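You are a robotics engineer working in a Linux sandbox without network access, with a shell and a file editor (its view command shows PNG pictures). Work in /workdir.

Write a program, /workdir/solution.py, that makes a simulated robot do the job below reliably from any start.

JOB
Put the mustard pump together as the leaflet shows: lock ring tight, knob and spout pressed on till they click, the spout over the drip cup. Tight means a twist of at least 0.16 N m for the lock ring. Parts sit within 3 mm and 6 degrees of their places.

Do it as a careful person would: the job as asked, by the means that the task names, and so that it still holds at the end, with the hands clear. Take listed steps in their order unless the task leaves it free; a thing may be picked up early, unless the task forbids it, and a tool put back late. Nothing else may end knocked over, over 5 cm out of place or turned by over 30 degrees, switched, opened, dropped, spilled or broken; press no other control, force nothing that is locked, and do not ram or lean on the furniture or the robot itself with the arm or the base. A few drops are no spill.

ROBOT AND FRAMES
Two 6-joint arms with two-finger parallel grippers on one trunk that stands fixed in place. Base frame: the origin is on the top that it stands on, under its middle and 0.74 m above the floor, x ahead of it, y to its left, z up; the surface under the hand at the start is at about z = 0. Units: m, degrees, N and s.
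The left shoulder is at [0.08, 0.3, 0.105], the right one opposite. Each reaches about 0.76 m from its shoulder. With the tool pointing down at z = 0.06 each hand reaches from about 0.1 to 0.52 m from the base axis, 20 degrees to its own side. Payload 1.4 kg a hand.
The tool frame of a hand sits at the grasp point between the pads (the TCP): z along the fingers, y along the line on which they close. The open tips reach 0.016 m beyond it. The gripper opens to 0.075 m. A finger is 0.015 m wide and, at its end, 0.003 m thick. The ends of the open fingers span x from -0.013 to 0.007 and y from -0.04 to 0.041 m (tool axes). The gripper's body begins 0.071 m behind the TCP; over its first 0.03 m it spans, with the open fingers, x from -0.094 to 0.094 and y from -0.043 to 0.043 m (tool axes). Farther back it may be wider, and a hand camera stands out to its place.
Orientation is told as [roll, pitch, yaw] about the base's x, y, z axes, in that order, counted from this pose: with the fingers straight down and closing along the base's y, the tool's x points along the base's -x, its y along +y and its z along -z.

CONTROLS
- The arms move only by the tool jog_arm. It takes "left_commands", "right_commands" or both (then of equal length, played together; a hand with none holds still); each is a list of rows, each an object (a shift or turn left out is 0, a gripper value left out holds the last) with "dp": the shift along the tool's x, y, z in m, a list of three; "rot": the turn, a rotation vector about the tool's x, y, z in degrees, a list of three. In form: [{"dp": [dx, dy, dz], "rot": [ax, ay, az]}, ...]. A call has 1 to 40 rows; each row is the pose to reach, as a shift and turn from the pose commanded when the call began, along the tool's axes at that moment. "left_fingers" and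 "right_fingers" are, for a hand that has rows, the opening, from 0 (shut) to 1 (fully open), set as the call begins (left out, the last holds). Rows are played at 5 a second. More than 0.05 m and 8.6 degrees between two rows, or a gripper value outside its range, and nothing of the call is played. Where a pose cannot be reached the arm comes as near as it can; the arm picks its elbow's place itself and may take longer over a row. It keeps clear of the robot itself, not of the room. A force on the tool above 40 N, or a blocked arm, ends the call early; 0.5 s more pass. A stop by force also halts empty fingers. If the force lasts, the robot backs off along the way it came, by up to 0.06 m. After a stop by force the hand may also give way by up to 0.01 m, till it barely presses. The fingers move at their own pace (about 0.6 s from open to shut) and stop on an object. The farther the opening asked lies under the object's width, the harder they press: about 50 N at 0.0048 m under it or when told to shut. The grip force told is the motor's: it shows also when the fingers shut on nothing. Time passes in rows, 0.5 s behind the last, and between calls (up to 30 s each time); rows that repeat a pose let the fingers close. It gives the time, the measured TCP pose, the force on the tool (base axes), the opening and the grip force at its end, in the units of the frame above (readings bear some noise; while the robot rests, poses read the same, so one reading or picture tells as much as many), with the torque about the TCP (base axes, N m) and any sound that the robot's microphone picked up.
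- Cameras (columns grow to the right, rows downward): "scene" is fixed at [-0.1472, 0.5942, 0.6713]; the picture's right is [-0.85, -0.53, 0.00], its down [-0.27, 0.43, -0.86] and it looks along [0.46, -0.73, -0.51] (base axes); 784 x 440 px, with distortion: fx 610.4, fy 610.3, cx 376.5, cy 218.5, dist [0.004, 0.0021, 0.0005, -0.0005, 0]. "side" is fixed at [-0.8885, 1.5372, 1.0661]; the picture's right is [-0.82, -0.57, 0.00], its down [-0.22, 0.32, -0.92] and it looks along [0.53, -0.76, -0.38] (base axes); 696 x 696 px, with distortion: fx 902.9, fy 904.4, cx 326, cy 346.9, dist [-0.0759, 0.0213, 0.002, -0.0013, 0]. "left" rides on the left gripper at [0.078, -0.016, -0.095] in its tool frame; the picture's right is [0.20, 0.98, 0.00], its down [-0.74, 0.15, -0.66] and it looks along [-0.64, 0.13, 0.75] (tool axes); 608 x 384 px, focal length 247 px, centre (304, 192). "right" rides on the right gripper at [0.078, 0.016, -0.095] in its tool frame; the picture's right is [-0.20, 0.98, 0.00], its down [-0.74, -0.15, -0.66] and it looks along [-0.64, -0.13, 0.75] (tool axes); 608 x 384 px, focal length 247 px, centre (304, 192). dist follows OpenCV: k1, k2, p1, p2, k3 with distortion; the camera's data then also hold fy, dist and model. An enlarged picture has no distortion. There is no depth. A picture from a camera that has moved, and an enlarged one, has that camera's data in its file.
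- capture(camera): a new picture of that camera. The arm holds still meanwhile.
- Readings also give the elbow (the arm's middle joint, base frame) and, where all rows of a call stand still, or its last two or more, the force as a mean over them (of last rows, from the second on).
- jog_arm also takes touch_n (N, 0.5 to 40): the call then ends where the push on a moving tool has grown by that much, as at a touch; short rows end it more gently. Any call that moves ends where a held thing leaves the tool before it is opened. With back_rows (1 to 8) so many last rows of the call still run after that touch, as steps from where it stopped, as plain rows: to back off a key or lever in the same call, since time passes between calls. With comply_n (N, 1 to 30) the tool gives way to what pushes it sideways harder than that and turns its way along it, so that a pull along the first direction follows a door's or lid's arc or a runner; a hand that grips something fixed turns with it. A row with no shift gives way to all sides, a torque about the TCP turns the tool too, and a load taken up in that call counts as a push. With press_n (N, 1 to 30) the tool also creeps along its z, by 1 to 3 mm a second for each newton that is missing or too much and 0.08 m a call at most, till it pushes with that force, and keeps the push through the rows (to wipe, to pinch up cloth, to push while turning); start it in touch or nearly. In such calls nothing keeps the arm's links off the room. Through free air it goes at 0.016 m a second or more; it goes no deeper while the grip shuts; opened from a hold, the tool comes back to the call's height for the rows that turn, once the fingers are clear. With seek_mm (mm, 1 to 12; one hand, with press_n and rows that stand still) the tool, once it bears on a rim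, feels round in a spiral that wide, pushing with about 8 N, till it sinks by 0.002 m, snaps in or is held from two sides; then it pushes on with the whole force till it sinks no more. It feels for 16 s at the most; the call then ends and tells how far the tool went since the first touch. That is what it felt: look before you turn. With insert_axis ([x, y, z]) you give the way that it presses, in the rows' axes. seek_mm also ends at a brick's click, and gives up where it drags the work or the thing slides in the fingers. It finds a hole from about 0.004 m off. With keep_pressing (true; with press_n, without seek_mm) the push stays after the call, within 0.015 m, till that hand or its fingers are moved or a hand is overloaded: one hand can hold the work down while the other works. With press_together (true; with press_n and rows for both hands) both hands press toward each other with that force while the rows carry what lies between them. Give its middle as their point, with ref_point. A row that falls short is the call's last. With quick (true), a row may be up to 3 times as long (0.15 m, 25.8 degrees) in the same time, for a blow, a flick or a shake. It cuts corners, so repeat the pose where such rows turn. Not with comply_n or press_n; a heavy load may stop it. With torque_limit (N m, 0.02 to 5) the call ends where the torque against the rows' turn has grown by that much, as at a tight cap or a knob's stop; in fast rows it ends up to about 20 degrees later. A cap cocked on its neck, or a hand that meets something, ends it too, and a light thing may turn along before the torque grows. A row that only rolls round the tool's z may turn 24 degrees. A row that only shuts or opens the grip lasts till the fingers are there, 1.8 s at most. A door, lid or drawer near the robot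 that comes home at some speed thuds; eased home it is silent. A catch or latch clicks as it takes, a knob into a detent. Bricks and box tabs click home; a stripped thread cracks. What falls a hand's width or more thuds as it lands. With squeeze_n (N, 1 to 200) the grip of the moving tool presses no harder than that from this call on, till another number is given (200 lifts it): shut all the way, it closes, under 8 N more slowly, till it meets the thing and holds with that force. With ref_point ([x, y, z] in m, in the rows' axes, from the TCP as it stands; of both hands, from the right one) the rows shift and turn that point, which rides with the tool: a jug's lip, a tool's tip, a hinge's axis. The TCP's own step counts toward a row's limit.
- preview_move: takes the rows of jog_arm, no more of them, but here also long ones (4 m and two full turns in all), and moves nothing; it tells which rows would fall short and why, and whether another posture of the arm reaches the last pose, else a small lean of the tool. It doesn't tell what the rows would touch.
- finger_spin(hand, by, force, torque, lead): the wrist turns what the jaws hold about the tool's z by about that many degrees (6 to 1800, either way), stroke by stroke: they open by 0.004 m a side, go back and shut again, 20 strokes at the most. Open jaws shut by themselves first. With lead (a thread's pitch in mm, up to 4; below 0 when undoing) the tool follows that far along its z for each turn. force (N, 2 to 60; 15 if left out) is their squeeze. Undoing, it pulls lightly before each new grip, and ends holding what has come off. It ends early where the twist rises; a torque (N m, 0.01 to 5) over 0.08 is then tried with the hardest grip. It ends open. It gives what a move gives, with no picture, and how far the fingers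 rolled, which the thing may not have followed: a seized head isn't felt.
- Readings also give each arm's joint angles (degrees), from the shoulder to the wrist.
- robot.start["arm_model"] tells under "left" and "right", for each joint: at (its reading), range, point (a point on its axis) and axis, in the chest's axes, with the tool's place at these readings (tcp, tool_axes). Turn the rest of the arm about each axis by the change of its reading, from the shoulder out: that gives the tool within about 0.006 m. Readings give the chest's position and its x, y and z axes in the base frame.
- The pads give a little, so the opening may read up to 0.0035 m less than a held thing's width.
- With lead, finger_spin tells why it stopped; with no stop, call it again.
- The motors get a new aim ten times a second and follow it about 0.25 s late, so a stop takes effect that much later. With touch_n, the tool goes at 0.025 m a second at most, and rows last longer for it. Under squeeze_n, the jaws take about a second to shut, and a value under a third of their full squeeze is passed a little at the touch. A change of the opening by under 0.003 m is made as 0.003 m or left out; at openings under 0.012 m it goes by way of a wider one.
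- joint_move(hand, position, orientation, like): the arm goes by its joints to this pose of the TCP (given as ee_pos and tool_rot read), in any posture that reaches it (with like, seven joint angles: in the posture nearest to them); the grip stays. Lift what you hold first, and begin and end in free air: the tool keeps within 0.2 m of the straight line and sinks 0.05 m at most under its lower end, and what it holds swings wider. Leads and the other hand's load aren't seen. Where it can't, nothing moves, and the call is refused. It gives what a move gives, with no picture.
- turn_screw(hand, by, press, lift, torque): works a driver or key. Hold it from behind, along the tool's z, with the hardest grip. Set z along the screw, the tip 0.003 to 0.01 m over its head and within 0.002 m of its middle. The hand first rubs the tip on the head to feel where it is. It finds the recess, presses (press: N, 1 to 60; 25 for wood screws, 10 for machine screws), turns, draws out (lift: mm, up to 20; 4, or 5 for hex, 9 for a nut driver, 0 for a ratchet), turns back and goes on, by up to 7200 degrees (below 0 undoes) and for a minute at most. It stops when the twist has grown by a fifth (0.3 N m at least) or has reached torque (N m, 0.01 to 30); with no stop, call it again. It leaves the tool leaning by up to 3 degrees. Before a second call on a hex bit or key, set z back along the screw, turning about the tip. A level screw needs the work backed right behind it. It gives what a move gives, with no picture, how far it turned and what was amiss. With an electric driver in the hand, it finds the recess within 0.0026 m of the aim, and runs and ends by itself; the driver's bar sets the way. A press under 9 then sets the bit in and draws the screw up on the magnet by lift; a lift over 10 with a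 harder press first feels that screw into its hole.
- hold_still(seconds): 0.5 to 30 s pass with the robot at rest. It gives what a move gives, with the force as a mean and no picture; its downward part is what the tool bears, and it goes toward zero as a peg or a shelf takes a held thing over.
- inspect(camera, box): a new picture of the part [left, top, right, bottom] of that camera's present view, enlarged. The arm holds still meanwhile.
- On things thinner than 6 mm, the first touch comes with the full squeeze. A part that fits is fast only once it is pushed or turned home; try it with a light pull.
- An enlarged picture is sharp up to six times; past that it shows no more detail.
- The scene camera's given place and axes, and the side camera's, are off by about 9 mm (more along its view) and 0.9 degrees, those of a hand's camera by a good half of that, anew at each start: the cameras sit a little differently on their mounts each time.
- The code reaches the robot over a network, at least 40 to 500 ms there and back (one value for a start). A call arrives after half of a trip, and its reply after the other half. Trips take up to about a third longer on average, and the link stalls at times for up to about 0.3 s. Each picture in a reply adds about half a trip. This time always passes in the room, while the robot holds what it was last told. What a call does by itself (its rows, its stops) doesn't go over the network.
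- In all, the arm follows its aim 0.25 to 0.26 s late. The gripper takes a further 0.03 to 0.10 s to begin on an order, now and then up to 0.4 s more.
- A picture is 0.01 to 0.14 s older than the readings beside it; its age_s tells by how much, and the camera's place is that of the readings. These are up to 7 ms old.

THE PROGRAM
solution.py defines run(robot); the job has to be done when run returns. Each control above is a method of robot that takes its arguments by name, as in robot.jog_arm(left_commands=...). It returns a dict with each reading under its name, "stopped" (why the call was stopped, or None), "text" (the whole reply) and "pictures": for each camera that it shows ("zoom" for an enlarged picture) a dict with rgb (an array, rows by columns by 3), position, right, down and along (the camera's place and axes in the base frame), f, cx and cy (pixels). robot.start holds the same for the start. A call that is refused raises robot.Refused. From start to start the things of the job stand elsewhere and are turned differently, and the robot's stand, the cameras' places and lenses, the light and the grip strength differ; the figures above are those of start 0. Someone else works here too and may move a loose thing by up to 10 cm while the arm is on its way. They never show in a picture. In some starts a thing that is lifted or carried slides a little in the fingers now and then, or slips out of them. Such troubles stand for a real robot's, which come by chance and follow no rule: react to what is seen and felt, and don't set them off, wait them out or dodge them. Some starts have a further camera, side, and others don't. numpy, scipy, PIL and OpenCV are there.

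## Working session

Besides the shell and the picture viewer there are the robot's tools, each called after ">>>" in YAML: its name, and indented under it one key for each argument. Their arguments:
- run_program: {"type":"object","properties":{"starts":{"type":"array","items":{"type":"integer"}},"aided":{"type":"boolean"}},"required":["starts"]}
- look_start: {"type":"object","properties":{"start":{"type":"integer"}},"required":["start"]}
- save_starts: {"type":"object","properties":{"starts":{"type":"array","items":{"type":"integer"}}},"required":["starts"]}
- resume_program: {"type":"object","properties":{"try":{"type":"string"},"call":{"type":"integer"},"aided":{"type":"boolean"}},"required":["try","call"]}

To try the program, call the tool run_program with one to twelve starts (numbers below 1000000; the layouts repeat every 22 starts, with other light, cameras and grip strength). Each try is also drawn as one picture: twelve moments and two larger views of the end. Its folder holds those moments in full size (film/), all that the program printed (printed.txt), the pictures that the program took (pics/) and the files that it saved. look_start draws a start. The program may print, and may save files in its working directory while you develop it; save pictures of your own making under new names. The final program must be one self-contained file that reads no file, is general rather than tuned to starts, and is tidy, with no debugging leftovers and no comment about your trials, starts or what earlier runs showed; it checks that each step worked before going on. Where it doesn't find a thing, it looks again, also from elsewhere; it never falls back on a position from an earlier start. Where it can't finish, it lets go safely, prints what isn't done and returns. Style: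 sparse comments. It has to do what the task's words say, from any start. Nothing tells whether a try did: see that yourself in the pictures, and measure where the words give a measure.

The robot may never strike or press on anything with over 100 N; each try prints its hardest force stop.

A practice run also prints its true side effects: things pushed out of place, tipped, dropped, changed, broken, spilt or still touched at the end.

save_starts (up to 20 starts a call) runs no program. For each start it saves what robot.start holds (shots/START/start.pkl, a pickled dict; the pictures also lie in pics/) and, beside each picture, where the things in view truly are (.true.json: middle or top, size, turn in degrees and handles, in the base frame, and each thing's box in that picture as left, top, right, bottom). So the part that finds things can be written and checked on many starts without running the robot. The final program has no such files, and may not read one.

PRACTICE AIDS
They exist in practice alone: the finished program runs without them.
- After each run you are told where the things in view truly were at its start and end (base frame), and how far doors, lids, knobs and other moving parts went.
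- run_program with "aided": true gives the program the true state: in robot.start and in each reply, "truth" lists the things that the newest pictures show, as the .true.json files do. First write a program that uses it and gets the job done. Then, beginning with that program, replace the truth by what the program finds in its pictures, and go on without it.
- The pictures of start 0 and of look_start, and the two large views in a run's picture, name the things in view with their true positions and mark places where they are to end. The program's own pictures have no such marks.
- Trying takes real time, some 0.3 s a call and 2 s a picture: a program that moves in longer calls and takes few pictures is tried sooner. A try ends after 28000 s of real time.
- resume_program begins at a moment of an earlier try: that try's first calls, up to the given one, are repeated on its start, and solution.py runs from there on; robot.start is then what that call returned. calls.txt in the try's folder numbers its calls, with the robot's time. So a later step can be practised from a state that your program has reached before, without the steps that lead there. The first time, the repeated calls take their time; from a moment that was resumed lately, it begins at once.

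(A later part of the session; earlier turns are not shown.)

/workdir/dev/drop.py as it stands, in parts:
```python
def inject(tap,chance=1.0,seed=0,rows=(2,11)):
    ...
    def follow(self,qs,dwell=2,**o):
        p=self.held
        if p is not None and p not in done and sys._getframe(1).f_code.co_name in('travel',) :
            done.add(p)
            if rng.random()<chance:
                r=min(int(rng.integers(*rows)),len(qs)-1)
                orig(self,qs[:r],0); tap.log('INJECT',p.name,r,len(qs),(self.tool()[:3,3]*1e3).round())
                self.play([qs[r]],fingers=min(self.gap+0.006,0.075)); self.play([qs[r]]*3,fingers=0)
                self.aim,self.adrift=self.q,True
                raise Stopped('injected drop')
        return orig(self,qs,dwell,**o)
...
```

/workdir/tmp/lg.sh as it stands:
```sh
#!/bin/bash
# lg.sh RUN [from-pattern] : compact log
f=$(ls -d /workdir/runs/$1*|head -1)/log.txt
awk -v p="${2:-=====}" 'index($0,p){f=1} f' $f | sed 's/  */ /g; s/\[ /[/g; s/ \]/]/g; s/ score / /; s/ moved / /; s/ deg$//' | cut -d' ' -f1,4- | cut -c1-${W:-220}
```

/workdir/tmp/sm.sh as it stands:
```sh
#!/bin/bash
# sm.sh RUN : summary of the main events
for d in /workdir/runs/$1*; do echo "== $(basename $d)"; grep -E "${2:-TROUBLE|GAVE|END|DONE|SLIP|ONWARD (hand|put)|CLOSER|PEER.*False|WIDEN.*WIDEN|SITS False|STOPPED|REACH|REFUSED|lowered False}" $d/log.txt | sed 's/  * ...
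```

>>> run_program:
  starts: [27,28,29,30]
  aided: true

```text
start 27: the program crashed; ended at 154 s after 51 calls; force stops 0; side effects: pump cup is still touched; picture: runs/052_start27/film.png
truly, at the start (base frame, m): drip cup middle [0.327, -0.351, 0.028], turned 124.0 degrees; pump lid middle [0.396, 0.05, 0.029], turned -80.0 degrees; pump barrel middle [0.248, -0.008, 0.076], turned -7.0 degrees; valve ball middle [0.24, -0.32, 0.03], turned 90.0 degrees; pump spring middle [0.34, -0.08, 0.057], turned -90.0 degrees; pump plunger middle [0.46, -0.495, 0.052], turned 12.0 degrees; lock ring middle [0.226, -0.461, 0.024], turned 42.0 degrees; pump knob middle [0.331, -0.49, 0.028], turned 76.0 degrees; pump spout middle [0.475, -0.346, 0.019], turned 0.0 degrees; red napkin middle [0.431, 0.276, 0.018], its own corners [[0.449, 0.269, 0.008], [0.483, 0.195, 0.01], [0.409, 0.161, 0.001], [0.329, 0.378, 0.001]], 33% lying open; blue peg tin middle [0.22, 0.34, 0.015], turned -90.0 degrees; clothes peg middle [0.21, 0.245, 0.006], turned -90.0 degrees; yellow t-shirt middle [0.291, -0.682, 0.032], its own corners (two of the hem, then the upper outer ends) [[0.295, -0.761, 0.001], [0.287, -0.689, 0.001], [0.389, -0.633, 0.001], [0.214, -0.737, 0.001]], the middle of its top edge [0.313, -0.598, 0.005], 21% lying open; green fry carton middle [0.32, 0.54, 0.012], turned -90.0 degrees; red fry carton middle [0.16, 0.54, 0.012], turned -90.0 degrees; mustard well middle [0.29, -0.205, 0.077], turned -90.0 degrees
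truly, at the end (base frame, m): drip cup middle [0.326, -0.351, 0.072], turned 123.0 degrees; pump lid middle [0.396, 0.05, 0.029], turned -80.0 degrees; pump barrel middle [0.248, -0.008, 0.076], turned -7.0 degrees; valve ball middle [0.24, -0.32, 0.03], turned 90.0 degrees; pump spring middle [0.34, -0.08, 0.057], turned -90.0 degrees; pump plunger middle [0.46, -0.495, 0.052], turned 12.0 degrees; lock ring middle [0.226, -0.461, 0.024], turned 42.0 degrees; pump knob middle [0.331, -0.49, 0.028], turned 76.0 degrees; pump spout middle [0.475, -0.346, 0.019], turned 0.0 degrees; mustard well middle [0.29, -0.205, 0.077], turned -90.0 degrees; blue drying board middle [0.325, -0.205, 0.019], turned -90.0 degrees; green fry carton middle [0.32, 0.54, 0.012], turned -90.0 degrees; pump leaflet middle [0.61, -0.205, 0.133], turned -90.0 degrees; yellow t-shirt middle [0.291, -0.682, 0.032], its own corners (two of the hem, then the upper outer ends) [[0.295, -0.761, 0.001], [0.287, -0.689, 0.001], [0.389, -0.633, 0.001], [0.214, -0.737, 0.001]], the middle of its top edge [0.313, -0.598, 0.005], 21% lying open; red fry carton middle [0.16, 0.54, 0.012], turned -90.0 degrees; blue peg tin middle [0.22, 0.34, 0.015], turned -90.0 degrees
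truly, parts that move: pizza box left lid wing turns from 90 (shut) to 0 (open) degrees: 0 at the start, 0 to 0 on the way, 0 at the end; pizza box lid flap turns from 90 (shut) to 0 (open) degrees: 0 at the start, 0 to 0 on the way, 0 at the end; pizza box lid turns from 90 (shut) to 0 (open) degrees: 0 at the start, 0 to 0 on the way, 0 at the end
Traceback (most recent call last):
  File "solution.py", line 3, in run
    def run(robot): droprun(robot)
                    ~~~~~~~^^^^^^^
  File "<string>", line 19, in droprun
  File "<string>", line 91, in f
  File "/workdir/src/k_job.py", line 361, in fit
    self.step(part)
    ~~~~~~~~~^^^^^^
  File "/workdir/src/k_job.py", line 288, in step
    getattr(self, name)(arm, part, *how)
    ~~~~~~~~~~~~~~~~~~~^^^^^^^^^^^^^^^^^
  File "/workdir/src/k_job.py", line 170, in place
    arm.travel(arm.solve(tool(hover + 0.02))[0])
    ~~~~~~~~~~^^^^^^^^^^^^^^^^^^^^^^^^^^^^^^^^^^
  File "<string>", line 91, in f
  File "/workdir/src/g_motion.py", line 205, in travel
    self.follow(self.rows(corners, 0.8 if self.held else 1.0, things()), 4, **({} if fingers is None else {"fingers": fingers}))
    ~~~~~~~~~~~^^^^^^^^^^^^^^^^^^^^^^^^^^^^^^^^^^^^^^^^^^^^^^^^^^^^^^^^^^^^^^^^^^^^^^^^^^^^^^^^^^^^^^^^^^^^^^^^^^^^^^^^^^^^^^^^^
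  File "<string>", line 9, in follow
  File "/workdir/src/g_motion.py", line 116, in follow
    qs, at, self.lead, leads = np.vstack([qs, [qs[-1]] * dwell]), self.q, np.zeros(6), []
                               ~~~~~~~~~^^^^^^^^^^^^^^^^^^^^^^^^
ValueError: all the input array dimensions except for the concatenation axis must match exactly, but along dimension 1, the array at index 0 has size 6 and the array at index 1 has size 0

start 28: the program crashed; ended at 173 s after 55 calls; force stops 0; side effects: pump cup is still touched; picture: runs/052_start28/film.png
truly, at the start (base frame, m): drip cup middle [0.461, -0.355, 0.028], turned -54.0 degrees; pump lid middle [0.483, 0.078, 0.029], turned 177.0 degrees; pump barrel middle [0.192, -0.028, 0.064], turned -69.0 degrees; valve ball middle [0.29, -0.27, 0.03], turned 90.0 degrees; pump spring middle [0.39, -0.03, 0.057], turned -90.0 degrees; pump plunger middle [0.561, -0.026, 0.034], turned -49.0 degrees; lock ring middle [0.268, -0.441, 0.024], turned -177.0 degrees; pump knob middle [0.523, -0.278, 0.028], turned 2.0 degrees; pump spout middle [0.491, -0.442, 0.019], turned -56.0 degrees; red napkin middle [0.481, 0.326, 0.018], its own corners [[0.499, 0.319, 0.008], [0.533, 0.245, 0.01], [0.459, 0.211, 0.001], [0.379, 0.428, 0.001]], 33% lying open; mustard well middle [0.34, -0.155, 0.077], turned -90.0 degrees; blue drying board middle [0.375, -0.155, 0.019], turned -90.0 degrees; blue peg tin middle [0.27, 0.39, 0.015], turned -90.0 degrees; pump leaflet middle [0.661, -0.159, 0.133], turned -89.0 degrees; green fry carton middle [0.37, 0.59, 0.012], turned -90.0 degrees; yellow t-shirt middle [0.341, -0.632, 0.032], its own corners (two of the hem, then the upper outer ends) [[0.345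, -0.711, 0.001], [0.337, -0.639, 0.001], [0.439, -0.583, 0.001], [0.264, -0.687, 0.001]], the middle of its top edge [0.363, -0.548, 0.005], 21% lying open
truly, at the end (base frame, m): drip cup middle [0.46, -0.354, 0.07], turned -54.0 degrees; pump lid middle [0.483, 0.078, 0.029], turned 177.0 degrees; pump barrel middle [0.192, -0.028, 0.064], turned -69.0 degrees; valve ball middle [0.29, -0.27, 0.03], turned 90.0 degrees; pump spring middle [0.39, -0.03, 0.057], turned -90.0 degrees; pump plunger middle [0.561, -0.026, 0.034], turned -49.0 degrees; lock ring middle [0.268, -0.441, 0.024], turned -177.0 degrees; pump knob middle [0.523, -0.278, 0.028], turned 2.0 degrees; pump spout middle [0.491, -0.442, 0.019], turned -56.0 degrees; mustard well middle [0.34, -0.155, 0.077], turned -90.0 degrees; blue drying board middle [0.375, -0.155, 0.019], turned -90.0 degrees; pump leaflet middle [0.661, -0.159, 0.133], turned -89.0 degrees; yellow t-shirt middle [0.341, -0.632, 0.032], its own corners (two of the hem, then the upper outer ends) [[0.345, -0.711, 0.001], [0.337, -0.639, 0.001], [0.439, -0.583, 0.001], [0.264, -0.687, 0.001]], the middle of its top edge [0.363, -0.548, 0.005], 21% lying open; red napkin middle [0.481, 0.326, 0.018], its own corners [[0.499, 0.319, 0.008], [0.533, 0.245, 0.01], [0.459, 0.211, 0.001], [0.379, 0.428, 0.001]], 33% lying open
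truly, parts that move: pizza box lid flap turns from 90 (shut) to 0 (open) degrees: 0 at the start, 0 to 0 on the way, 0 at the end; pizza box left lid wing turns from 90 (shut) to 0 (open) degrees: 0 at the start, 0 to 0 on the way, 0 at the end; pizza box lid turns from 90 (shut) to 0 (open) degrees: 0 at the start, 0 to 0 on the way, 0 at the end
Traceback (most recent call last):
  File "solution.py", line 3, in run
    def run(robot): droprun(robot)
                    ~~~~~~~^^^^^^^
  File "<string>", line 19, in droprun
  File "<string>", line 91, in f
  File "/workdir/src/k_job.py", line 361, in fit
    self.step(part)
    ~~~~~~~~~^^^^^^
  File "/workdir/src/k_job.py", line 288, in step
    getattr(self, name)(arm, part, *how)
    ~~~~~~~~~~~~~~~~~~~^^^^^^^^^^^^^^^^^
  File "/workdir/src/k_job.py", line 170, in place
    arm.travel(arm.solve(tool(hover + 0.02))[0])
    ~~~~~~~~~~^^^^^^^^^^^^^^^^^^^^^^^^^^^^^^^^^^
  File "<string>", line 91, in f
  File "/workdir/src/g_motion.py", line 205, in travel
    self.follow(self.rows(corners, 0.8 if self.held else 1.0, things()), 4, **({} if fingers is None else {"fingers": fingers}))
    ~~~~~~~~~~~^^^^^^^^^^^^^^^^^^^^^^^^^^^^^^^^^^^^^^^^^^^^^^^^^^^^^^^^^^^^^^^^^^^^^^^^^^^^^^^^^^^^^^^^^^^^^^^^^^^^^^^^^^^^^^^^^
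  File "<string>", line 9, in follow
  File "/workdir/src/g_motion.py", line 116, in follow
    qs, at, self.lead, leads = np.vstack([qs, [qs[-1]] * dwell]), self.q, np.zeros(6), []
                               ~~~~~~~~~^^^^^^^^^^^^^^^^^^^^^^^^
ValueError: all the input array dimensions except for the concatenation axis must match exactly, but along dimension 1, the array at index 0 has size 6 and the array at index 1 has size 0

start 29: the program crashed; ended at 174 s after 54 calls; force stops 0; side effects: pump cup is still touched; picture: runs/052_start29/film.png
truly, at the start (base frame, m): drip cup middle [0.477, -0.441, 0.028], turned -61.0 degrees; pump lid middle [0.463, 0.118, 0.029], turned -19.0 degrees; pump barrel middle [0.305, 0.049, 0.076], turned 117.0 degrees; valve ball middle [0.29, -0.27, 0.03], turned 90.0 degrees; pump spring middle [0.39, -0.03, 0.057], turned -90.0 degrees; pump plunger middle [0.505, -0.177, 0.052], turned -90.0 degrees; lock ring middle [0.254, -0.335, 0.024], turned -7.0 degrees; pump knob middle [0.37, -0.41, 0.028], turned -90.0 degrees; pump spout middle [0.494, -0.33, 0.021], turned -16.0 degrees; red napkin middle [0.481, 0.326, 0.018], its own corners [[0.499, 0.319, 0.008], [0.533, 0.245, 0.01], [0.459, 0.211, 0.001], [0.379, 0.428, 0.001]], 33% lying open; mustard well middle [0.34, -0.155, 0.077], turned -90.0 degrees; blue drying board middle [0.375, -0.155, 0.019], turned -90.0 degrees; blue peg tin middle [0.27, 0.39, 0.015], turned -90.0 degrees; pump leaflet middle [0.659, -0.151, 0.133], turned -90.0 degrees; green fry carton middle [0.37, 0.59, 0.012], turned -90.0 degrees; yellow t-shirt middle [0.341, -0.632, 0.032], its own corners (two of the hem, then the upper outer ends) [[0.345,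 -0.711, 0.001], [0.337, -0.639, 0.001], [0.439, -0.583, 0.001], [0.264, -0.687, 0.001]], the middle of its top edge [0.363, -0.548, 0.005], 21% lying open
truly, at the end (base frame, m): drip cup middle [0.475, -0.439, 0.068], turned -60.0 degrees; pump lid middle [0.463, 0.118, 0.029], turned -19.0 degrees; pump barrel middle [0.305, 0.049, 0.076], turned 118.0 degrees; valve ball middle [0.29, -0.27, 0.03], turned 90.0 degrees; pump spring middle [0.39, -0.03, 0.057], turned -90.0 degrees; pump plunger middle [0.505, -0.177, 0.052], turned -90.0 degrees; lock ring middle [0.254, -0.335, 0.024], turned -7.0 degrees; pump knob middle [0.37, -0.41, 0.028], turned -90.0 degrees; pump spout middle [0.494, -0.33, 0.021], turned -16.0 degrees; green fry carton middle [0.37, 0.59, 0.012], turned -90.0 degrees; yellow t-shirt middle [0.341, -0.632, 0.032], its own corners (two of the hem, then the upper outer ends) [[0.345, -0.711, 0.001], [0.337, -0.639, 0.001], [0.439, -0.583, 0.001], [0.264, -0.687, 0.001]], the middle of its top edge [0.363, -0.548, 0.005], 21% lying open; pizza box lid flap middle [0.285, 0.675, 0.002], turned to 0.0 degrees (shut 90.0, open 0.0); red fry carton middle [0.21, 0.59, 0.012], turned -90.0 degrees; mustard well middle [0.34, -0.155, 0.077], turned -90.0 degrees; pizza box left lid wing middle [0.393, 0.785, 0.002], turned to 0.0 degrees (shut 90.0, open 0.0); blue drying board middle [0.375, -0.155, 0.019], turned -90.0 degrees
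truly, parts that move: pizza box lid flap turns from 90 (shut) to 0 (open) degrees: 0 at the start, 0 to 0 on the way, 0 at the end; pizza box left lid wing turns from 90 (shut) to 0 (open) degrees: 0 at the start, 0 to 0 on the way, 0 at the end; pizza box lid turns from 90 (shut) to 0 (open) degrees: 0 at the start, 0 to 0 on the way, 0 at the end
Traceback (most recent call last):
  File "solution.py", line 3, in run
    def run(robot): droprun(robot)
                    ~~~~~~~^^^^^^^
  File "<string>", line 19, in droprun
  File "<string>", line 91, in f
  File "/workdir/src/k_job.py", line 361, in fit
    self.step(part)
    ~~~~~~~~~^^^^^^
  File "/workdir/src/k_job.py", line 288, in step
    getattr(self, name)(arm, part, *how)
    ~~~~~~~~~~~~~~~~~~~^^^^^^^^^^^^^^^^^
  File "/workdir/src/k_job.py", line 170, in place
    arm.travel(arm.solve(tool(hover + 0.02))[0])
    ~~~~~~~~~~^^^^^^^^^^^^^^^^^^^^^^^^^^^^^^^^^^
  File "<string>", line 91, in f
  File "/workdir/src/g_motion.py", line 205, in travel
    self.follow(self.rows(corners, 0.8 if self.held else 1.0, things()), 4, **({} if fingers is None else {"fingers": fingers}))
    ~~~~~~~~~~~^^^^^^^^^^^^^^^^^^^^^^^^^^^^^^^^^^^^^^^^^^^^^^^^^^^^^^^^^^^^^^^^^^^^^^^^^^^^^^^^^^^^^^^^^^^^^^^^^^^^^^^^^^^^^^^^^
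  File "<string>", line 9, in follow
  File "/workdir/src/g_motion.py", line 116, in follow
    qs, at, self.lead, leads = np.vstack([qs, [qs[-1]] * dwell]), self.q, np.zeros(6), []
                               ~~~~~~~~~^^^^^^^^^^^^^^^^^^^^^^^^
ValueError: all the input array dimensions except for the concatenation axis must match exactly, but along dimension 1, the array at index 0 has size 6 and the array at index 1 has size 0

start 30: the program crashed; ended at 153 s after 46 calls; force stops 0; side effects: pump cup is still touched; picture: runs/052_start30/film.png
truly, at the start (base frame, m): drip cup middle [0.5, -0.253, 0.028], turned 50.0 degrees; pump lid middle [0.474, 0.06, 0.029], turned 174.0 degrees; pump barrel middle [0.244, -0.065, 0.076], turned -144.0 degrees; valve ball middle [0.29, -0.32, 0.03], turned 90.0 degrees; pump spring middle [0.39, -0.08, 0.057], turned -90.0 degrees; pump plunger middle [0.506, -0.386, 0.052], turned 144.0 degrees; lock ring middle [0.24, -0.385, 0.024], turned 164.0 degrees; pump knob middle [0.467, -0.467, 0.028], turned -142.0 degrees; pump spout middle [0.361, -0.442, 0.021], turned -105.0 degrees; red napkin middle [0.481, 0.276, 0.018], its own corners [[0.499, 0.269, 0.008], [0.533, 0.195, 0.01], [0.459, 0.161, 0.001], [0.379, 0.378, 0.001]], 33% lying open; blue peg tin middle [0.27, 0.34, 0.015], turned -90.0 degrees; mustard well middle [0.34, -0.206, 0.077], turned -89.0 degrees; blue drying board middle [0.375, -0.205, 0.019], turned -90.0 degrees; green fry carton middle [0.37, 0.54, 0.012], turned -90.0 degrees; yellow t-shirt middle [0.341, -0.682, 0.032], its own corners (two of the hem, then the upper outer ends) [[0.345, -0.761, 0.001], [0.337, -0.689, 0.001], [0.439, -0.633, 0.001],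 [0.264, -0.737, 0.001]], the middle of its top edge [0.363, -0.598, 0.005], 21% lying open; pump leaflet middle [0.649, -0.239, 0.133], turned -90.0 degrees
truly, at the end (base frame, m): drip cup middle [0.5, -0.253, 0.069], turned 50.0 degrees; pump lid middle [0.474, 0.06, 0.029], turned 174.0 degrees; pump barrel middle [0.244, -0.065, 0.076], turned -144.0 degrees; valve ball middle [0.29, -0.32, 0.03], turned 90.0 degrees; pump spring middle [0.39, -0.08, 0.057], turned -90.0 degrees; pump plunger middle [0.506, -0.386, 0.052], turned 144.0 degrees; lock ring middle [0.24, -0.385, 0.024], turned 164.0 degrees; pump knob middle [0.467, -0.467, 0.028], turned -142.0 degrees; pump spout middle [0.361, -0.442, 0.021], turned -105.0 degrees; pump leaflet middle [0.649, -0.239, 0.133], turned -90.0 degrees; mustard well middle [0.34, -0.206, 0.077], turned -89.0 degrees; blue drying board middle [0.375, -0.205, 0.019], turned -90.0 degrees; blue peg tin middle [0.27, 0.34, 0.015], turned -90.0 degrees; red napkin middle [0.481, 0.276, 0.018], its own corners [[0.499, 0.269, 0.008], [0.533, 0.195, 0.01], [0.459, 0.161, 0.001], [0.379, 0.378, 0.001]], 33% lying open; clothes peg middle [0.26, 0.245, 0.006], turned -90.0 degrees
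truly, parts that move: pizza box lid flap turns from 90 (shut) to 0 (open) degrees: 0 at the start, 0 to 0 on the way, 0 at the end; pizza box left lid wing turns from 90 (shut) to 0 (open) degrees: 0 at the start, 0 to 0 on the way, 0 at the end; pizza box lid turns from 90 (shut) to 0 (open) degrees: 0 at the start, 0 to 0 on the way, 0 at the end
Traceback (most recent call last):
  File "solution.py", line 3, in run
    def run(robot): droprun(robot)
                    ~~~~~~~^^^^^^^
  File "<string>", line 19, in droprun
  File "<string>", line 91, in f
  File "/workdir/src/k_job.py", line 361, in fit
    self.step(part)
    ~~~~~~~~~^^^^^^
  File "/workdir/src/k_job.py", line 288, in step
    getattr(self, name)(arm, part, *how)
    ~~~~~~~~~~~~~~~~~~~^^^^^^^^^^^^^^^^^
  File "/workdir/src/k_job.py", line 170, in place
    arm.travel(arm.solve(tool(hover + 0.02))[0])
    ~~~~~~~~~~^^^^^^^^^^^^^^^^^^^^^^^^^^^^^^^^^^
  File "<string>", line 91, in f
  File "/workdir/src/g_motion.py", line 205, in travel
    self.follow(self.rows(corners, 0.8 if self.held else 1.0, things()), 4, **({} if fingers is None else {"fingers": fingers}))
    ~~~~~~~~~~~^^^^^^^^^^^^^^^^^^^^^^^^^^^^^^^^^^^^^^^^^^^^^^^^^^^^^^^^^^^^^^^^^^^^^^^^^^^^^^^^^^^^^^^^^^^^^^^^^^^^^^^^^^^^^^^^^
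  File "<string>", line 9, in follow
  File "/workdir/src/g_motion.py", line 116, in follow
    qs, at, self.lead, leads = np.vstack([qs, [qs[-1]] * dwell]), self.q, np.zeros(6), []
                               ~~~~~~~~~^^^^^^^^^^^^^^^^^^^^^^^^
ValueError: all the input array dimensions except for the concatenation axis must match exactly, but along dimension 1, the array at index 0 has size 6 and the array at index 1 has size 0
```

```bash
cd /workdir && sed -i 's/orig(self,qs\[:r\],0)/orig(self,qs[:r],1)/' dev/drop.py
```

```text
(no output)
```

>>> run_program:
  starts: [27,28,29]
  aided: true

```text
start 27: the program ran to its end; ended at 2068 s after 1039 calls; force stops 0; side effects: none; picture: runs/053_start27/film.png
truly, at the start (base frame, m): drip cup middle [0.327, -0.351, 0.028], turned 124.0 degrees; pump lid middle [0.396, 0.05, 0.029], turned -80.0 degrees; pump barrel middle [0.248, -0.008, 0.076], turned -7.0 degrees; valve ball middle [0.24, -0.32, 0.03], turned 90.0 degrees; pump spring middle [0.34, -0.08, 0.057], turned -90.0 degrees; pump plunger middle [0.46, -0.495, 0.052], turned 12.0 degrees; lock ring middle [0.226, -0.461, 0.024], turned 42.0 degrees; pump knob middle [0.331, -0.49, 0.028], turned 76.0 degrees; pump spout middle [0.475, -0.346, 0.019], turned 0.0 degrees; red napkin middle [0.431, 0.276, 0.018], its own corners [[0.449, 0.269, 0.008], [0.483, 0.195, 0.01], [0.409, 0.161, 0.001], [0.329, 0.378, 0.001]], 33% lying open; blue peg tin middle [0.22, 0.34, 0.015], turned -90.0 degrees; clothes peg middle [0.21, 0.245, 0.006], turned -90.0 degrees; yellow t-shirt middle [0.291, -0.682, 0.032], its own corners (two of the hem, then the upper outer ends) [[0.295, -0.761, 0.001], [0.287, -0.689, 0.001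], [0.389, -0.633, 0.001], [0.214, -0.737, 0.001]], the middle of its top edge [0.313, -0.598, 0.005], 21% lying open; green fry carton middle [0.32, 0.54, 0.012], turned -90.0 degrees; red fry carton middle [0.16, 0.54, 0.012], turned -90.0 degrees; mustard well middle [0.29, -0.205, 0.077], turned -90.0 degrees
truly, at the end (base frame, m): drip cup middle [0.221, -0.205, 0.04], turned 44.0 degrees; pump lid middle [0.326, -0.206, 0.151], turned -90.0 degrees; pump barrel middle [0.344, -0.206, 0.112], turned -84.0 degrees; valve ball middle [0.344, -0.205, 0.061], turned 79.0 degrees; pump spring middle [0.344, -0.205, 0.104], turned 22.0 degrees; pump plunger middle [0.344, -0.205, 0.189], turned 52.0 degrees; lock ring middle [0.344, -0.206, 0.169], turned 105.0 degrees; pump knob middle [0.344, -0.205, 0.233], turned 39.0 degrees; pump spout middle [0.253, -0.205, 0.19], turned -90.0 degrees; yellow t-shirt middle [0.291, -0.682, 0.032], its own corners (two of the hem, then the upper outer ends) [[0.295, -0.761, 0.001], [0.287, -0.689, 0.001], [0.389, -0.633, 0.001], [0.214, -0.737, 0.001]], the middle of its top edge [0.313, -0.598, 0.005], 21% lying open; green fry carton middle [0.32, 0.54, 0.012], turned -90.0 degrees; red fry carton middle [0.16, 0.54, 0.012], turned -90.0 degrees; blue peg tin middle [0.22, 0.34, 0.015], turned -90.0 degrees; red napkin middle [0.431, 0.276, 0.018], its own corners [[0.449, 0.269, 0.008], [0.483, 0.195, 0.01], [0.409, 0.161, 0.001], [0.329, 0.378, 0.001]], 33% lying open; mustard well middle [0.29, -0.205, 0.077], turned -90.0 degrees; blue drying board middle [0.325, -0.205, 0.019], turned -90.0 degrees
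truly, parts that move: pizza box left lid wing turns from 90 (shut) to 0 (open) degrees: 0 at the start, 0 to 0 on the way, 0 at the end; pizza box lid flap turns from 90 (shut) to 0 (open) degrees: 0 at the start, 0 to 0 on the way, 0 at the end; pizza box lid turns from 90 (shut) to 0 (open) degrees: 0 at the start, 0 to 0 on the way, 0 at the end; pizza box left back ear turns from 90 (shut) to 0 (open) degrees: 0 at the start, 0 to 0 on the way, 0 at the end
left []

start 28: the program ran to its end; ended at 2303 s after 1010 calls; force stops 0; side effects: none; picture: runs/053_start28/film.png
truly, at the start (base frame, m): drip cup middle [0.461, -0.355, 0.028], turned -54.0 degrees; pump lid middle [0.483, 0.078, 0.029], turned 177.0 degrees; pump barrel middle [0.192, -0.028, 0.064], turned -69.0 degrees; valve ball middle [0.29, -0.27, 0.03], turned 90.0 degrees; pump spring middle [0.39, -0.03, 0.057], turned -90.0 degrees; pump plunger middle [0.561, -0.026, 0.034], turned -49.0 degrees; lock ring middle [0.268, -0.441, 0.024], turned -177.0 degrees; pump knob middle [0.523, -0.278, 0.028], turned 2.0 degrees; pump spout middle [0.491, -0.442, 0.019], turned -56.0 degrees; red napkin middle [0.481, 0.326, 0.018], its own corners [[0.499, 0.319, 0.008], [0.533, 0.245, 0.01], [0.459, 0.211, 0.001], [0.379, 0.428, 0.001]], 33% lying open; mustard well middle [0.34, -0.155, 0.077], turned -90.0 degrees; blue drying board middle [0.375, -0.155, 0.019], turned -90.0 degrees; blue peg tin middle [0.27, 0.39, 0.015], turned -90.0 degrees; pump leaflet middle [0.661, -0.159, 0.133], turned -89.0 degrees; green fry carton middle [0.37, 0.59, 0.012], turned -90.0 degrees; yellow t-shirt middle [0.341, -0.632, 0.032], its own corners (two of the hem, then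 the upper outer ends) [[0.345, -0.711, 0.001], [0.337, -0.639, 0.001], [0.439, -0.583, 0.001], [0.264, -0.687, 0.001]], the middle of its top edge [0.363, -0.548, 0.005], 21% lying open
truly, at the end (base frame, m): drip cup middle [0.27, -0.156, 0.04], turned -148.0 degrees; pump lid middle [0.374, -0.154, 0.151], turned -90.0 degrees; pump barrel middle [0.391, -0.155, 0.112], turned 89.0 degrees; pump plunger middle [0.392, -0.154, 0.189], turned -86.0 degrees; lock ring middle [0.392, -0.154, 0.169], turned -148.0 degrees; pump knob middle [0.392, -0.154, 0.233], turned 52.0 degrees; pump spout middle [0.302, -0.154, 0.19], turned -90.0 degrees; yellow t-shirt middle [0.341, -0.632, 0.032], its own corners (two of the hem, then the upper outer ends) [[0.345, -0.711, 0.001], [0.337, -0.639, 0.001], [0.439, -0.583, 0.001], [0.264, -0.687, 0.001]], the middle of its top edge [0.363, -0.548, 0.005], 21% lying open; red napkin middle [0.481, 0.326, 0.018], its own corners [[0.499, 0.319, 0.008], [0.533, 0.245, 0.01], [0.459, 0.211, 0.001], [0.379, 0.428, 0.001]], 33% lying open
truly, parts that move: pizza box left lid wing turns from 90 (shut) to 0 (open) degrees: 0 at the start, 0 to 0 on the way, 0 at the end; pizza box lid turns from 90 (shut) to 0 (open) degrees: 0 at the start, 0 to 0 on the way, 0 at the end; pizza box lid flap turns from 90 (shut) to 0 (open) degrees: 0 at the start, 0 to 0 on the way, 0 at the end; pizza box left back ear turns from 90 (shut) to 0 (open) degrees: 0 at the start, 0 to 0 on the way, 0 at the end; pizza box back wall turns from 90 (shut) to 0 (open) degrees: -0 at the start, -0 to -0 on the way, -0 at the end
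left []

start 29: the program ran to its end; ended at 1390 s after 577 calls; force stops 0; side effects: none; picture: runs/053_start29/film.png
truly, at the start (base frame, m): drip cup middle [0.477, -0.441, 0.028], turned -61.0 degrees; pump lid middle [0.463, 0.118, 0.029], turned -19.0 degrees; pump barrel middle [0.305, 0.049, 0.076], turned 117.0 degrees; valve ball middle [0.29, -0.27, 0.03], turned 90.0 degrees; pump spring middle [0.39, -0.03, 0.057], turned -90.0 degrees; pump plunger middle [0.505, -0.177, 0.052], turned -90.0 degrees; lock ring middle [0.254, -0.335, 0.024], turned -7.0 degrees; pump knob middle [0.37, -0.41, 0.028], turned -90.0 degrees; pump spout middle [0.494, -0.33, 0.021], turned -16.0 degrees; red napkin middle [0.481, 0.326, 0.018], its own corners [[0.499, 0.319, 0.008], [0.533, 0.245, 0.01], [0.459, 0.211, 0.001], [0.379, 0.428, 0.001]], 33% lying open; mustard well middle [0.34, -0.155, 0.077], turned -90.0 degrees; blue drying board middle [0.375, -0.155, 0.019], turned -90.0 degrees; blue peg tin middle [0.27, 0.39, 0.015], turned -90.0 degrees; pump leaflet middle [0.659, -0.151, 0.133], turned -90.0 degrees; green fry carton middle [0.37, 0.59, 0.012], turned -90.0 degrees; yellow t-shirt middle [0.341, -0.632, 0.032], its own corners (two of the hem, then the upper outer ends) [[0.345, -0.711, 0.001], [0.337, -0.639, 0.001], [0.439, -0.583, 0.001], [0.264, -0.687, 0.001]], the middle of its top edge [0.363, -0.548, 0.005], 21% lying open
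truly, at the end (base frame, m): drip cup middle [0.33, -0.115, 0.04], turned -1.0 degrees; pump lid middle [0.431, -0.142, 0.151], turned -105.0 degrees; pump barrel middle [0.449, -0.146, 0.112], turned 78.0 degrees; pump spring middle [0.315, -0.047, 0.034], turned -23.0 degrees; pump plunger middle [0.512, -0.179, 0.052], turned -88.0 degrees; lock ring middle [0.254, -0.335, 0.024], turned -7.0 degrees; pump knob middle [0.37, -0.41, 0.028], turned -90.0 degrees; pump spout middle [0.494, -0.33, 0.021], turned -16.0 degrees; yellow t-shirt middle [0.341, -0.632, 0.032], its own corners (two of the hem, then the upper outer ends) [[0.345, -0.711, 0.001], [0.337, -0.639, 0.001], [0.439, -0.583, 0.001], [0.264, -0.687, 0.001]], the middle of its top edge [0.363, -0.548, 0.005], 21% lying open; green fry carton middle [0.37, 0.59, 0.012], turned -90.0 degrees; pizza box lid flap middle [0.285, 0.675, 0.002], turned to 0.0 degrees (shut 90.0, open 0.0); red fry carton middle [0.21, 0.59, 0.012], turned -90.0 degrees; pizza box left lid wing middle [0.393, 0.785, 0.002], turned to 0.0 degrees (shut 90.0, open 0.0); blue peg tin middle [0.27, 0.39, 0.015], turned -90.0 degrees; pizza box lid middle [0.285, 0.788, 0.002], turned to 0.0 degrees (shut 90.0, open 0.0); red napkin middle [0.481, 0.326, 0.018], its own corners [[0.499, 0.319, 0.008], [0.533, 0.245, 0.01], [0.459, 0.211, 0.001], [0.379, 0.428, 0.001]], 33% lying open
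truly, parts that move: pizza box lid flap turns from 90 (shut) to 0 (open) degrees: 0 at the start, 0 to 0 on the way, 0 at the end; pizza box left lid wing turns from 90 (shut) to 0 (open) degrees: 0 at the start, 0 to 0 on the way, 0 at the end; pizza box lid turns from 90 (shut) to 0 (open) degrees: 0 at the start, 0 to 0 on the way, 0 at the end
Gave up: not found: spring
left ['spring', 'plunger', 'lock ring', 'knob', 'spout']
```

```bash
cd /workdir; W=175 tmp/sm.sh 053_start29 'INJECT|TROUBLE|GAVE|FOUND|CLOSER|SITS False|lowered False|GRASP|DONE|STOPPED'
```

```text
== 053_start29
#32 FOUND [(' cup', [477, -434, 28], 1), ('lid', [458, 125, 29], 0), ('rrel', [301, 55, 77], 0), ('ball', [288, -264, 30], 0), ('ring', [386, -23, 57], 0), ('nger', [503, -169
#32 GRASP drip cup right 0 tilt 7 [476.3 -434.1 12.0] yaw 71.5 lean 1.0
#51 INJECT drip cup 4 77 [476. -407. 99.]
#53 TROUBLE Stopped injected drop truth [.481, -.418, .028] yaw -46.0 tilt 0 well [.34, -.155] -90.0
#77 CLOSER drip cup True
#77 FOUND [(' cup', [481, -410, 28], 1)]
#77 GRASP drip cup right 0 tilt 8 [481.0 -410.5 12.0] yaw -.0 lean 1.0
#110 DONE drip cup [-104.2 .0 10.9] yaw 60.1 lean .6 truth [.271, -.155, .04] yaw 15.0 tilt 0 well [.34, -.155] -90.0
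#110 GRASP lid left 0 tilt 52 [459.2 123.2 12.1] yaw 71.9 lean .2
#122 INJECT lid 6 21 [474. 78. 148.]
#124 TROUBLE Stopped injected drop truth [.468, .06, .029] yaw -41.0 tilt 0 well [.34, -.155] -90.0
#156 CLOSER lid True
#156 FOUND [('lid', [466, 65, 29], 1)]
#156 GRASP lid left 0 tilt 52 [465.3 64.6 12.3] yaw 49.5 lean 1.0
#179 TROUBLE Shifted the well is not where it was truth [.37, -.15, .185] yaw -89.0 tilt 0 well [.397, -.133] -105.0
#199 GRASP lid right 0 tilt 37 [446.3 71.7 12.3] yaw 21.8 lean .0
#227 TROUBLE Shifted the well is not where it was truth [.432, -.144, .165] yaw -104.0 tilt 1 well [.397, -.133] -105.0
#256 DONE lid [.0 .9 122.1] yaw -.1 lean .2 truth [.432, -.142, .151] yaw -105.0 tilt 0 well [.397, -.133] -105.0
#256 GRASP barrel right 0 tilt 45 [303.7 53.0 12.8] yaw -.5 lean .1
#272 INJECT barrel 6 17 [287. 10. 296.]
#274 TROUBLE Stopped injected drop truth [.29, .011, .076] yaw 111.0 tilt 0 well [.397, -.133] -105.0
#306 CLOSER barrel True
#306 FOUND [('rrel', [289, 16, 78], 0)]
#306 GRASP barrel right 0 tilt 45 [288.9 15.3 13.6] yaw .0 lean .5
#350 DONE barrel [18.2 .7 35.5] yaw -20.0 lean .2 truth [.448, -.146, .112] yaw 82.0 tilt 0 well [.397, -.133] -105.0
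#350 GRASP ball right 0 tilt 30 [288.2 -266.2 22.8] yaw 90.1 lean .0
#363 INJECT ball 4 15 [333. -249. 139.]
#365 TROUBLE Stopped injected drop truth [.34, -.25, .019] yaw 88.0 tilt 3 well [.397, -.133] -105.0
#390 CLOSER ball True
#390 FOUND [('ball', [339, -245, 21], 0)]
#390 GRASP ball right 0 tilt 30 [338.9 -245.4 13.7] yaw .0 lean .0
#420 DONE ball [18.7 2.2 40.9] yaw -.0 lean .0 truth [.45, -.146, .061] yaw 169.0 tilt 111 well [.397, -.133] -105.0
#420 GRASP spring left 0 tilt 60 [388.8 -24.7 12.2] yaw 90.0 lean .0
#434 INJECT spring 10 20 [338. 13. 316.]
#436 TROUBLE Stopped injected drop truth [.315, -.047, .034] yaw -23.0 tilt 90 well [.397, -.133] -105.0
#467 CLOSER spring False
#476 CLOSER spring False
#485 CLOSER spring False
#510 CLOSER spring False
#519 CLOSER spring False
#528 CLOSER spring False
#553 CLOSER spring False
#562 CLOSER spring False
#571 CLOSER spring False
#571 GAVE UP not found: spring
#577 t1390 c129
```

View /workdir/runs/053_start29/film.png

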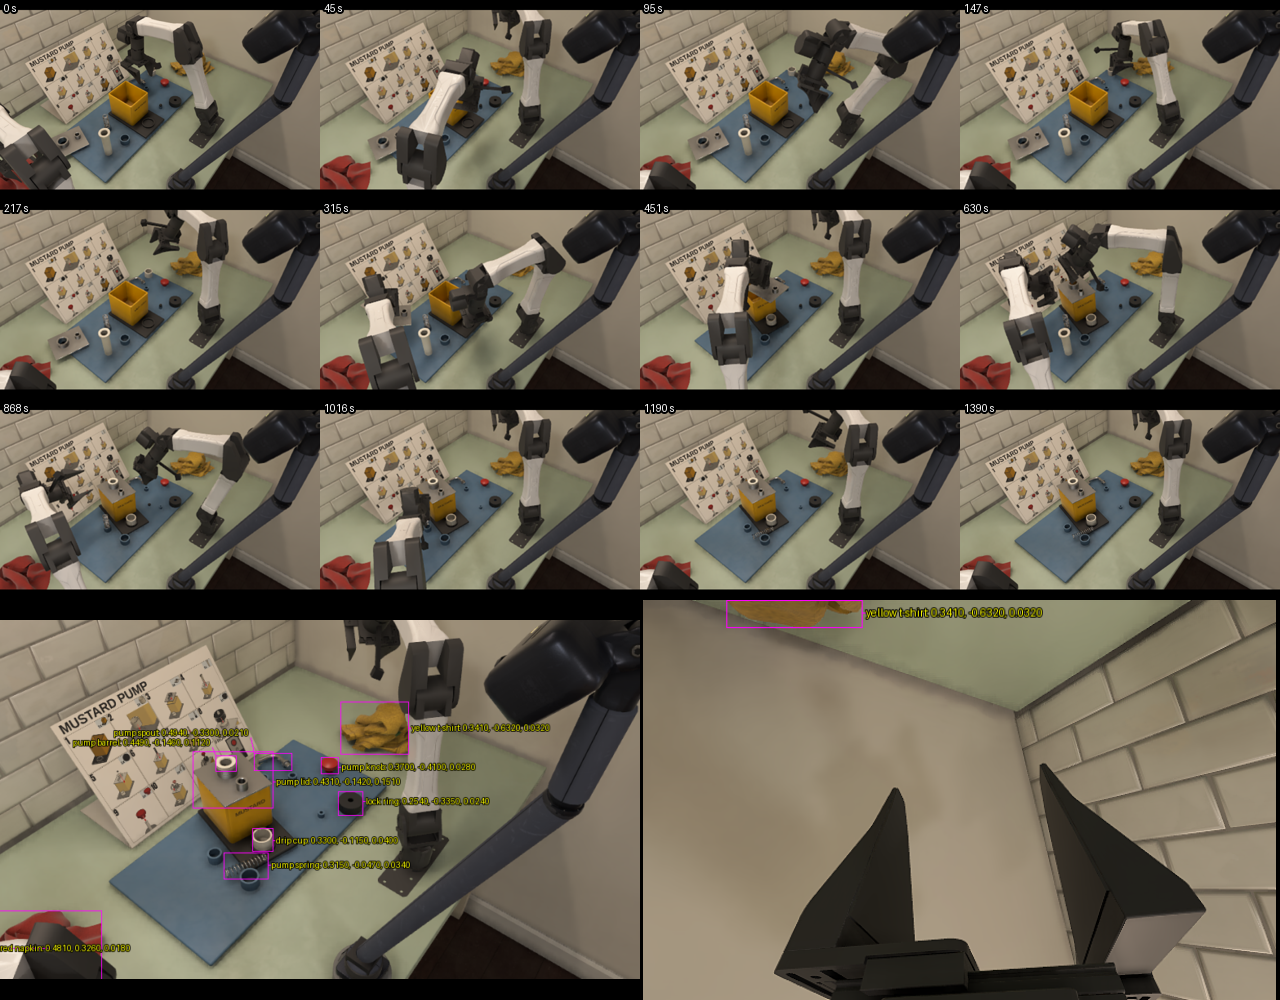

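```bash
cd /workdir && W=200 tmp/lg.sh 053_start29 | awk '{n=substr($1,2)+0} (n>=156&&n<=250)' | grep -v settle | cut -c1-200; for s in 27 28; do W=130 tmp/sm.sh 053_start$s 'INJECT|TROUBLE|GAVE|CLOSER.*False|SITS False|lowered False' | sed 's/ well .*//'; done
```

```text
#156 obs l:well 0.08!/304 3.4 | l:board 0.59/260 6.0 | l:well 0.06!/311 0.2
#156 CLOSER lid True
#156 FOUND [('lid', [466, 65, 29], 1)]
#156 GRASP lid left 0 tilt 52 [465.3 64.6 12.3] yaw 49.5 lean 1.0
#157 travel l [27 4 125 -2 87 -1] [-4.18 1.95 -2.8]
#161 obs l:well 0.23!/55 8.8 | l:board 0.79/86 2.6 | l:well 0.16!/46 0.3 | l:lid 0.78/320 0.5 | s:lid 0.67/82 0.3
#164 obs l:lid 0.74/292 1.2
#167 obs l:lid 0.70/197 1.5
#170 obs l:lid 0.71/194 0.7
#172 obs l:lid 0.72/196 0.9
#172 grip l 42.8 52.6
#173 glide l z 90.1 [-1.68 1.63 -3.94] F [0.7, -1.6, -2.9] T [0.05, 0.01, -0.02]
#174 obs l:lid 0.72/173 0.9
#174 SAVED s_held174
#174 ONWARD place 2.3
#175 travel l [48 32 58 41 64 -20] [-1.91 3.77 5.04]
#176 travel r [44 -35 120 55 114 68] [0.06 0.55 -1.47]
#179 obs l:well 0.22!/45 11.4 | r:well 0.01!/249 2.6 | s:well 0.03!/287 0.1
#179 TROUBLE Shifted the well is not where it was truth [0.37, -0.15, 0.185] yaw -89.0 tilt 0 well [0.397, -0.133] -105.0
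#181 glide l z 216.8 [0.14 1.53 1.43] F [-3.1, 2.7, -4.1] T [0.02, -0.06, 0.0]
#183 travel r [-8 -27 106 72 84 104] [-0.58 -0.38 -1.8]
#185 obs r:well 0.06!/243 1.9 | r:board 0.81/210 2.2 | r:well 0.06!/214 0.1
#185 travel r [-7 22 61 78 59 89] [-0.9 -1.3 2.74]
#187 obs r:well 0.04!/184 2.1 | r:board 0.73/159 0.7 | r:well 0.02!/177 0.3
#187 travel r [16 -30 109 73 76 72] [2.36 1.87 -0.47]
#189 obs r:well 0.05!/324 6.5 | r:board 0.69/259 1.2 | r:well 0.03!/298 0.1
#189 travel r [-40 15 65 60 90 0] [-3.42 0.69 4.24]
#190 obs s:well 0.04!/301 0.1 | s:board 0.75/272 0.0 | s:well 0.04!/298 0.1
#190 ONWARD put_down 4.8
#191 travel l [20 13 113 8 61 -24] [1.79 0.86 0.39]
#195 obs l:well 0.47/91 2.0 | l:board 0.94/26 1.2 | l:well 0.43/95 0.4 | l:lid 0.63/173 0.1 | s:lid 0.78/103 0.7
#196 glide l z 42.4 [0.63 -0.3 3.84] F [1.0, 0.2, -0.9] T [0.16, 0.17, -0.01]
#198 grip l 54.8 0.0
#199 glide l z 78.4 [0.45 -2.03 -4.08] F [1.0, -0.8, -0.8] T [0.02, -0.02, 0.05]
#199 GRASP lid right 0 tilt 37 [446.3 71.7 12.3] yaw 21.8 lean 0.0
#200 travel l [-40 15 65 60 90 0] [3.12 2.1 0.24]
#201 travel r [44 31 80 31 93 0] [2.5 -2.73 1.49]
#205 obs r:board 0.87/41 3.1 | r:lid 0.71/314 1.3 | s:lid 0.71/282 1.1
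#208 obs r:lid 0.67/285 1.0
#211 obs r:lid 0.68/297 1.6
#213 obs r:lid 0.69/287 0.2
#215 obs r:lid 0.69/291 0.4
#215 grip r 42.8 53.6
#216 glide r z 87.0 [0.96 -1.54 -4.03] F [6.5, 6.1, -0.3] T [-0.03, -0.03, 0.01]
#217 obs r:lid 0.66/259 0.3
#217 SAVED s_held217
#217 ONWARD place 1.7
#218 travel r [26 8 83 51 105 15] [-3.18 -3.2 -2.13]
#219 travel l [24 11 89 46 44 -81] [3.21 0.75 -4.83]
#225 obs l:well 0.44!/329 3.2 | s:well 0.68/332 1.1 | r:lid 0.31!/258 0.5 | l:lid 0.76/136 4.5 | WIDEN | s:lid 0.68/224 5.9
#227 obs l:well 0.39!/296 3.5
#227 TROUBLE Shifted the well is not where it was truth [0.432, -0.144, 0.165] yaw -104.0 tilt 1 well [0.397, -0.133] -105.0
#230 glide r z 187.7 [1.44 -0.04 2.47] F [-1.8, 0.2, -3.0] T [-0.02, -0.1, 0.0]
#231 travel l [20 27 60 76 59 100] [-2.55 -1.4 2.4]
#233 obs l:well 0.67/276 1.8 | l:board 0.80/219 0.1 | l:well 0.68/274 0.3
#233 travel l [59 9 66 79 94 66] [1.08 -0.42 -1.17]
#235 obs l:well 0.49/277 2.7 | l:board 0.64/308 1.8 | l:well 0.51/303 0.2
#235 travel l [74 2 83 42 103 90] [0.64 -2.45 1.38]
#237 obs l:well 0.57/275 4.5 | l:board 0.67/296 0.8 | l:well 0.57/290 0.3
#237 travel l [-40 15 65 60 90 0] [-1.47 -2.27 -2.54]
#238 obs s:well 0.72/329 0.2 | s:board 0.86/375 0.4 | s:well 0.74/329 0.1
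#238 ONWARD place 3.3
#239 travel r [26 10 81 54 106 17] [0.47 -0.07 3.09]
#240 travel l [30 39 46 76 43 -99] [1. 0.4 3.58]
#243 obs l:well 0.55/234 4.3 | s:well 0.69/324 2.2
#243 SLIP [-0.23 -1.62 -0.96] 0.53/265 0.62/265 ev 131
#246 obs r:lid 0.63/256 1.6 | l:lid 0.69/153 1.2 | s:lid 0.67/212 1.1
#248 obs l:well 0.50/175 1.1 | r:lid 0.63/256 0.1 | l:lid 0.81/216 0.6
#248 lower aside 0.8 h 11.9 end 0.0
#249 glide r z 165.3 [0.31 1. 0.59] F [1.5, 0.4, -2.5] T [-0.02, 0.08, 0.05]
#250 glide r z 160.3 [0.55 0.73 5.31] F [-0.7, -0.8, -1.3] T [0.05, 0.04, -0.01]
#250 lowered True aside 1.4 h 1.2
== 053_start27
#53 INJECT drip cup 7 50 [346. -337. 165.]
#55 TROUBLE Stopped injected drop truth [.377, -.331, .028] yaw 144.0 tilt 0
#122 lowered False aside 10.5 h 3.8
#122 TROUBLE Failed the drip cup does not go in truth [.239, -.202, .048] yaw 43.0 tilt 1
#165 INJECT lid 3 24 [414. 10. 144.]
#167 TROUBLE Stopped injected drop truth [.398, .024, .029] yaw -81.0 tilt 0
#242 INJECT barrel 2 18 [245. -25. 199.]
#244 TROUBLE Stopped injected drop truth [.247, -.01, .076] yaw -7.0 tilt 0
#332 INJECT ball 8 21 [322. -298. 235.]
#334 TROUBLE Stopped injected drop truth [.338, -.281, .019] yaw 80.0 tilt 29
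#359 CLOSER ball False
#384 TROUBLE Failed the hand does not get to the ball truth [.338, -.281, .019] yaw 80.0 tilt 29
#405 TROUBLE Failed the hand does not get to the ball truth [.341, -.282, .019] yaw 82.0 tilt 1
#459 INJECT spring 9 17 [309. -143. 334.]
#461 TROUBLE Stopped injected drop truth [.275, -.111, .022] yaw -87.0 tilt 90
#567 INJECT plunger 3 19 [450. -465. 147.]
#569 TROUBLE Stopped injected drop truth [.472, -.447, .052] yaw 19.0 tilt 0
#638 INJECT lock ring 5 26 [265. -446. 124.]
#640 TROUBLE Stopped injected drop truth [.283, -.436, .024] yaw 71.0 tilt 0
#795 INJECT knob 10 19 [383. -335. 223.]
#797 TROUBLE Stopped injected drop truth [.21, -.32, .028] yaw 90.0 tilt 180
#894 SITS False aside .6 h .7
#948 INJECT spout 4 43 [468. -367. 140.]
#950 TROUBLE Stopped injected drop truth [.473, -.297, .023] yaw 8.0 tilt 111
#1039 t2068 c194
== 053_start28
#74 INJECT drip cup 5 24 [421. -270. 163.]
#76 TROUBLE Stopped injected drop truth [.428, -.29, .028] yaw -37.0 tilt 0
#157 INJECT lid 3 38 [471. 52. 115.]
#159 TROUBLE Stopped injected drop truth [.476, .057, .029] yaw -175.0 tilt 0
#239 INJECT barrel 4 17 [219. -38. 244.]
#241 TROUBLE Stopped injected drop truth [.141, -.045, .018] yaw -94.0 tilt 87
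#281 TROUBLE Stopped the left arm was stopped: out of reach truth [.141, -.045, .018] yaw -94.0 tilt 87
#351 INJECT ball 3 16 [289. -254. 132.]
#353 TROUBLE Stopped injected drop truth [.275, -.245, .019] yaw 33.0 tilt 76
#421 INJECT spring 10 17 [313. -131. 332.]
#423 TROUBLE Stopped injected drop truth [.14, -.115, .01] yaw 153.0 tilt 90
#510 INJECT plunger 7 17 [498. -52. 229.]
#512 TROUBLE Stopped injected drop truth [.525, -.06, .018] yaw -110.0 tilt 108
#549 TROUBLE Failed the plunger lies otherwise than it seemed truth [.525, -.06, .018] yaw -110.0 tilt 108
#617 INJECT lock ring 2 19 [297. -420. 102.]
#619 TROUBLE Stopped injected drop truth [.29, -.432, .024] yaw -172.0 tilt 0
#803 INJECT knob 8 21 [487. -243. 264.]
#805 TROUBLE Stopped injected drop truth [.546, -.212, .017] yaw -176.0 tilt 174
#913 INJECT spout 10 25 [480. -329. 160.]
#915 TROUBLE Stopped injected drop truth [.447, -.32, .021] yaw 69.0 tilt 95
#1006 t2303 c212
```

```bash
cd /workdir && python3 - <<'E'
import re,glob,collections
import numpy as np
S=[]
for f in glob.glob('runs/04[4-9]*/log.txt')+glob.glob('runs/05*/log.txt'):
    if '053_start29' in f: continue
    for l in open(f):
        for m in re.finditer(r'(\w):well (\d\.\d+)!?/(\d+)',l):
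            S.append((m.group(1),float(m.group(2)),int(m.group(3)),f[5:18],l.split()[0]))
for c in 's','lr':
    for lo,hi in (30,60),(60,100),(100,999):
        v=np.array([s[1] for s in S if s[0] in c and lo<s[2]<=hi]); print(c,lo,hi,len(v),np.percentile(v,[0,0.5,2,10,50]))
print([s for s in S if s[1]<0.25 and s[2]>60][:30])
E
grep -l Shifted runs/*/log.txt; ls runs/053_start29/*.pkl
```

```text
s 30 60 87 [0.24   0.2658 0.3072 0.428  0.78  ]
s 60 100 19 [0.6    0.6054 0.6216 0.66   0.78  ]
s 100 999 221 [0.43 0.43 0.44 0.57 0.71]
lr 30 60 210 [0.26   0.3327 0.3936 0.52   0.74  ]
lr 60 100 249 [0.13   0.3124 0.3792 0.54   0.71  ]
lr 100 999 1152 [0.2     0.33265 0.42    0.53    0.65   ]
[('l', 0.13, 79, '044_start16/l', '#234'), ('r', 0.24, 151, '053_start27/l', '#109'), ('r', 0.22, 143, '053_start27/l', '#114'), ('r', 0.2, 151, '053_start27/l', '#116')]
runs/053_start29/log.txt
runs/053_start29/s_ball.pkl
runs/053_start29/s_barrel.pkl
runs/053_start29/s_dripcup.pkl
runs/053_start29/s_found.pkl
runs/053_start29/s_held121.pkl
runs/053_start29/s_held174.pkl
runs/053_start29/s_held217.pkl
runs/053_start29/s_held271.pkl
runs/053_start29/s_held321.pkl
runs/053_start29/s_held362.pkl
runs/053_start29/s_held404.pkl
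runs/053_start29/s_held432.pkl
runs/053_start29/s_held50.pkl
runs/053_start29/s_held93.pkl
runs/053_start29/s_lid.pkl
```

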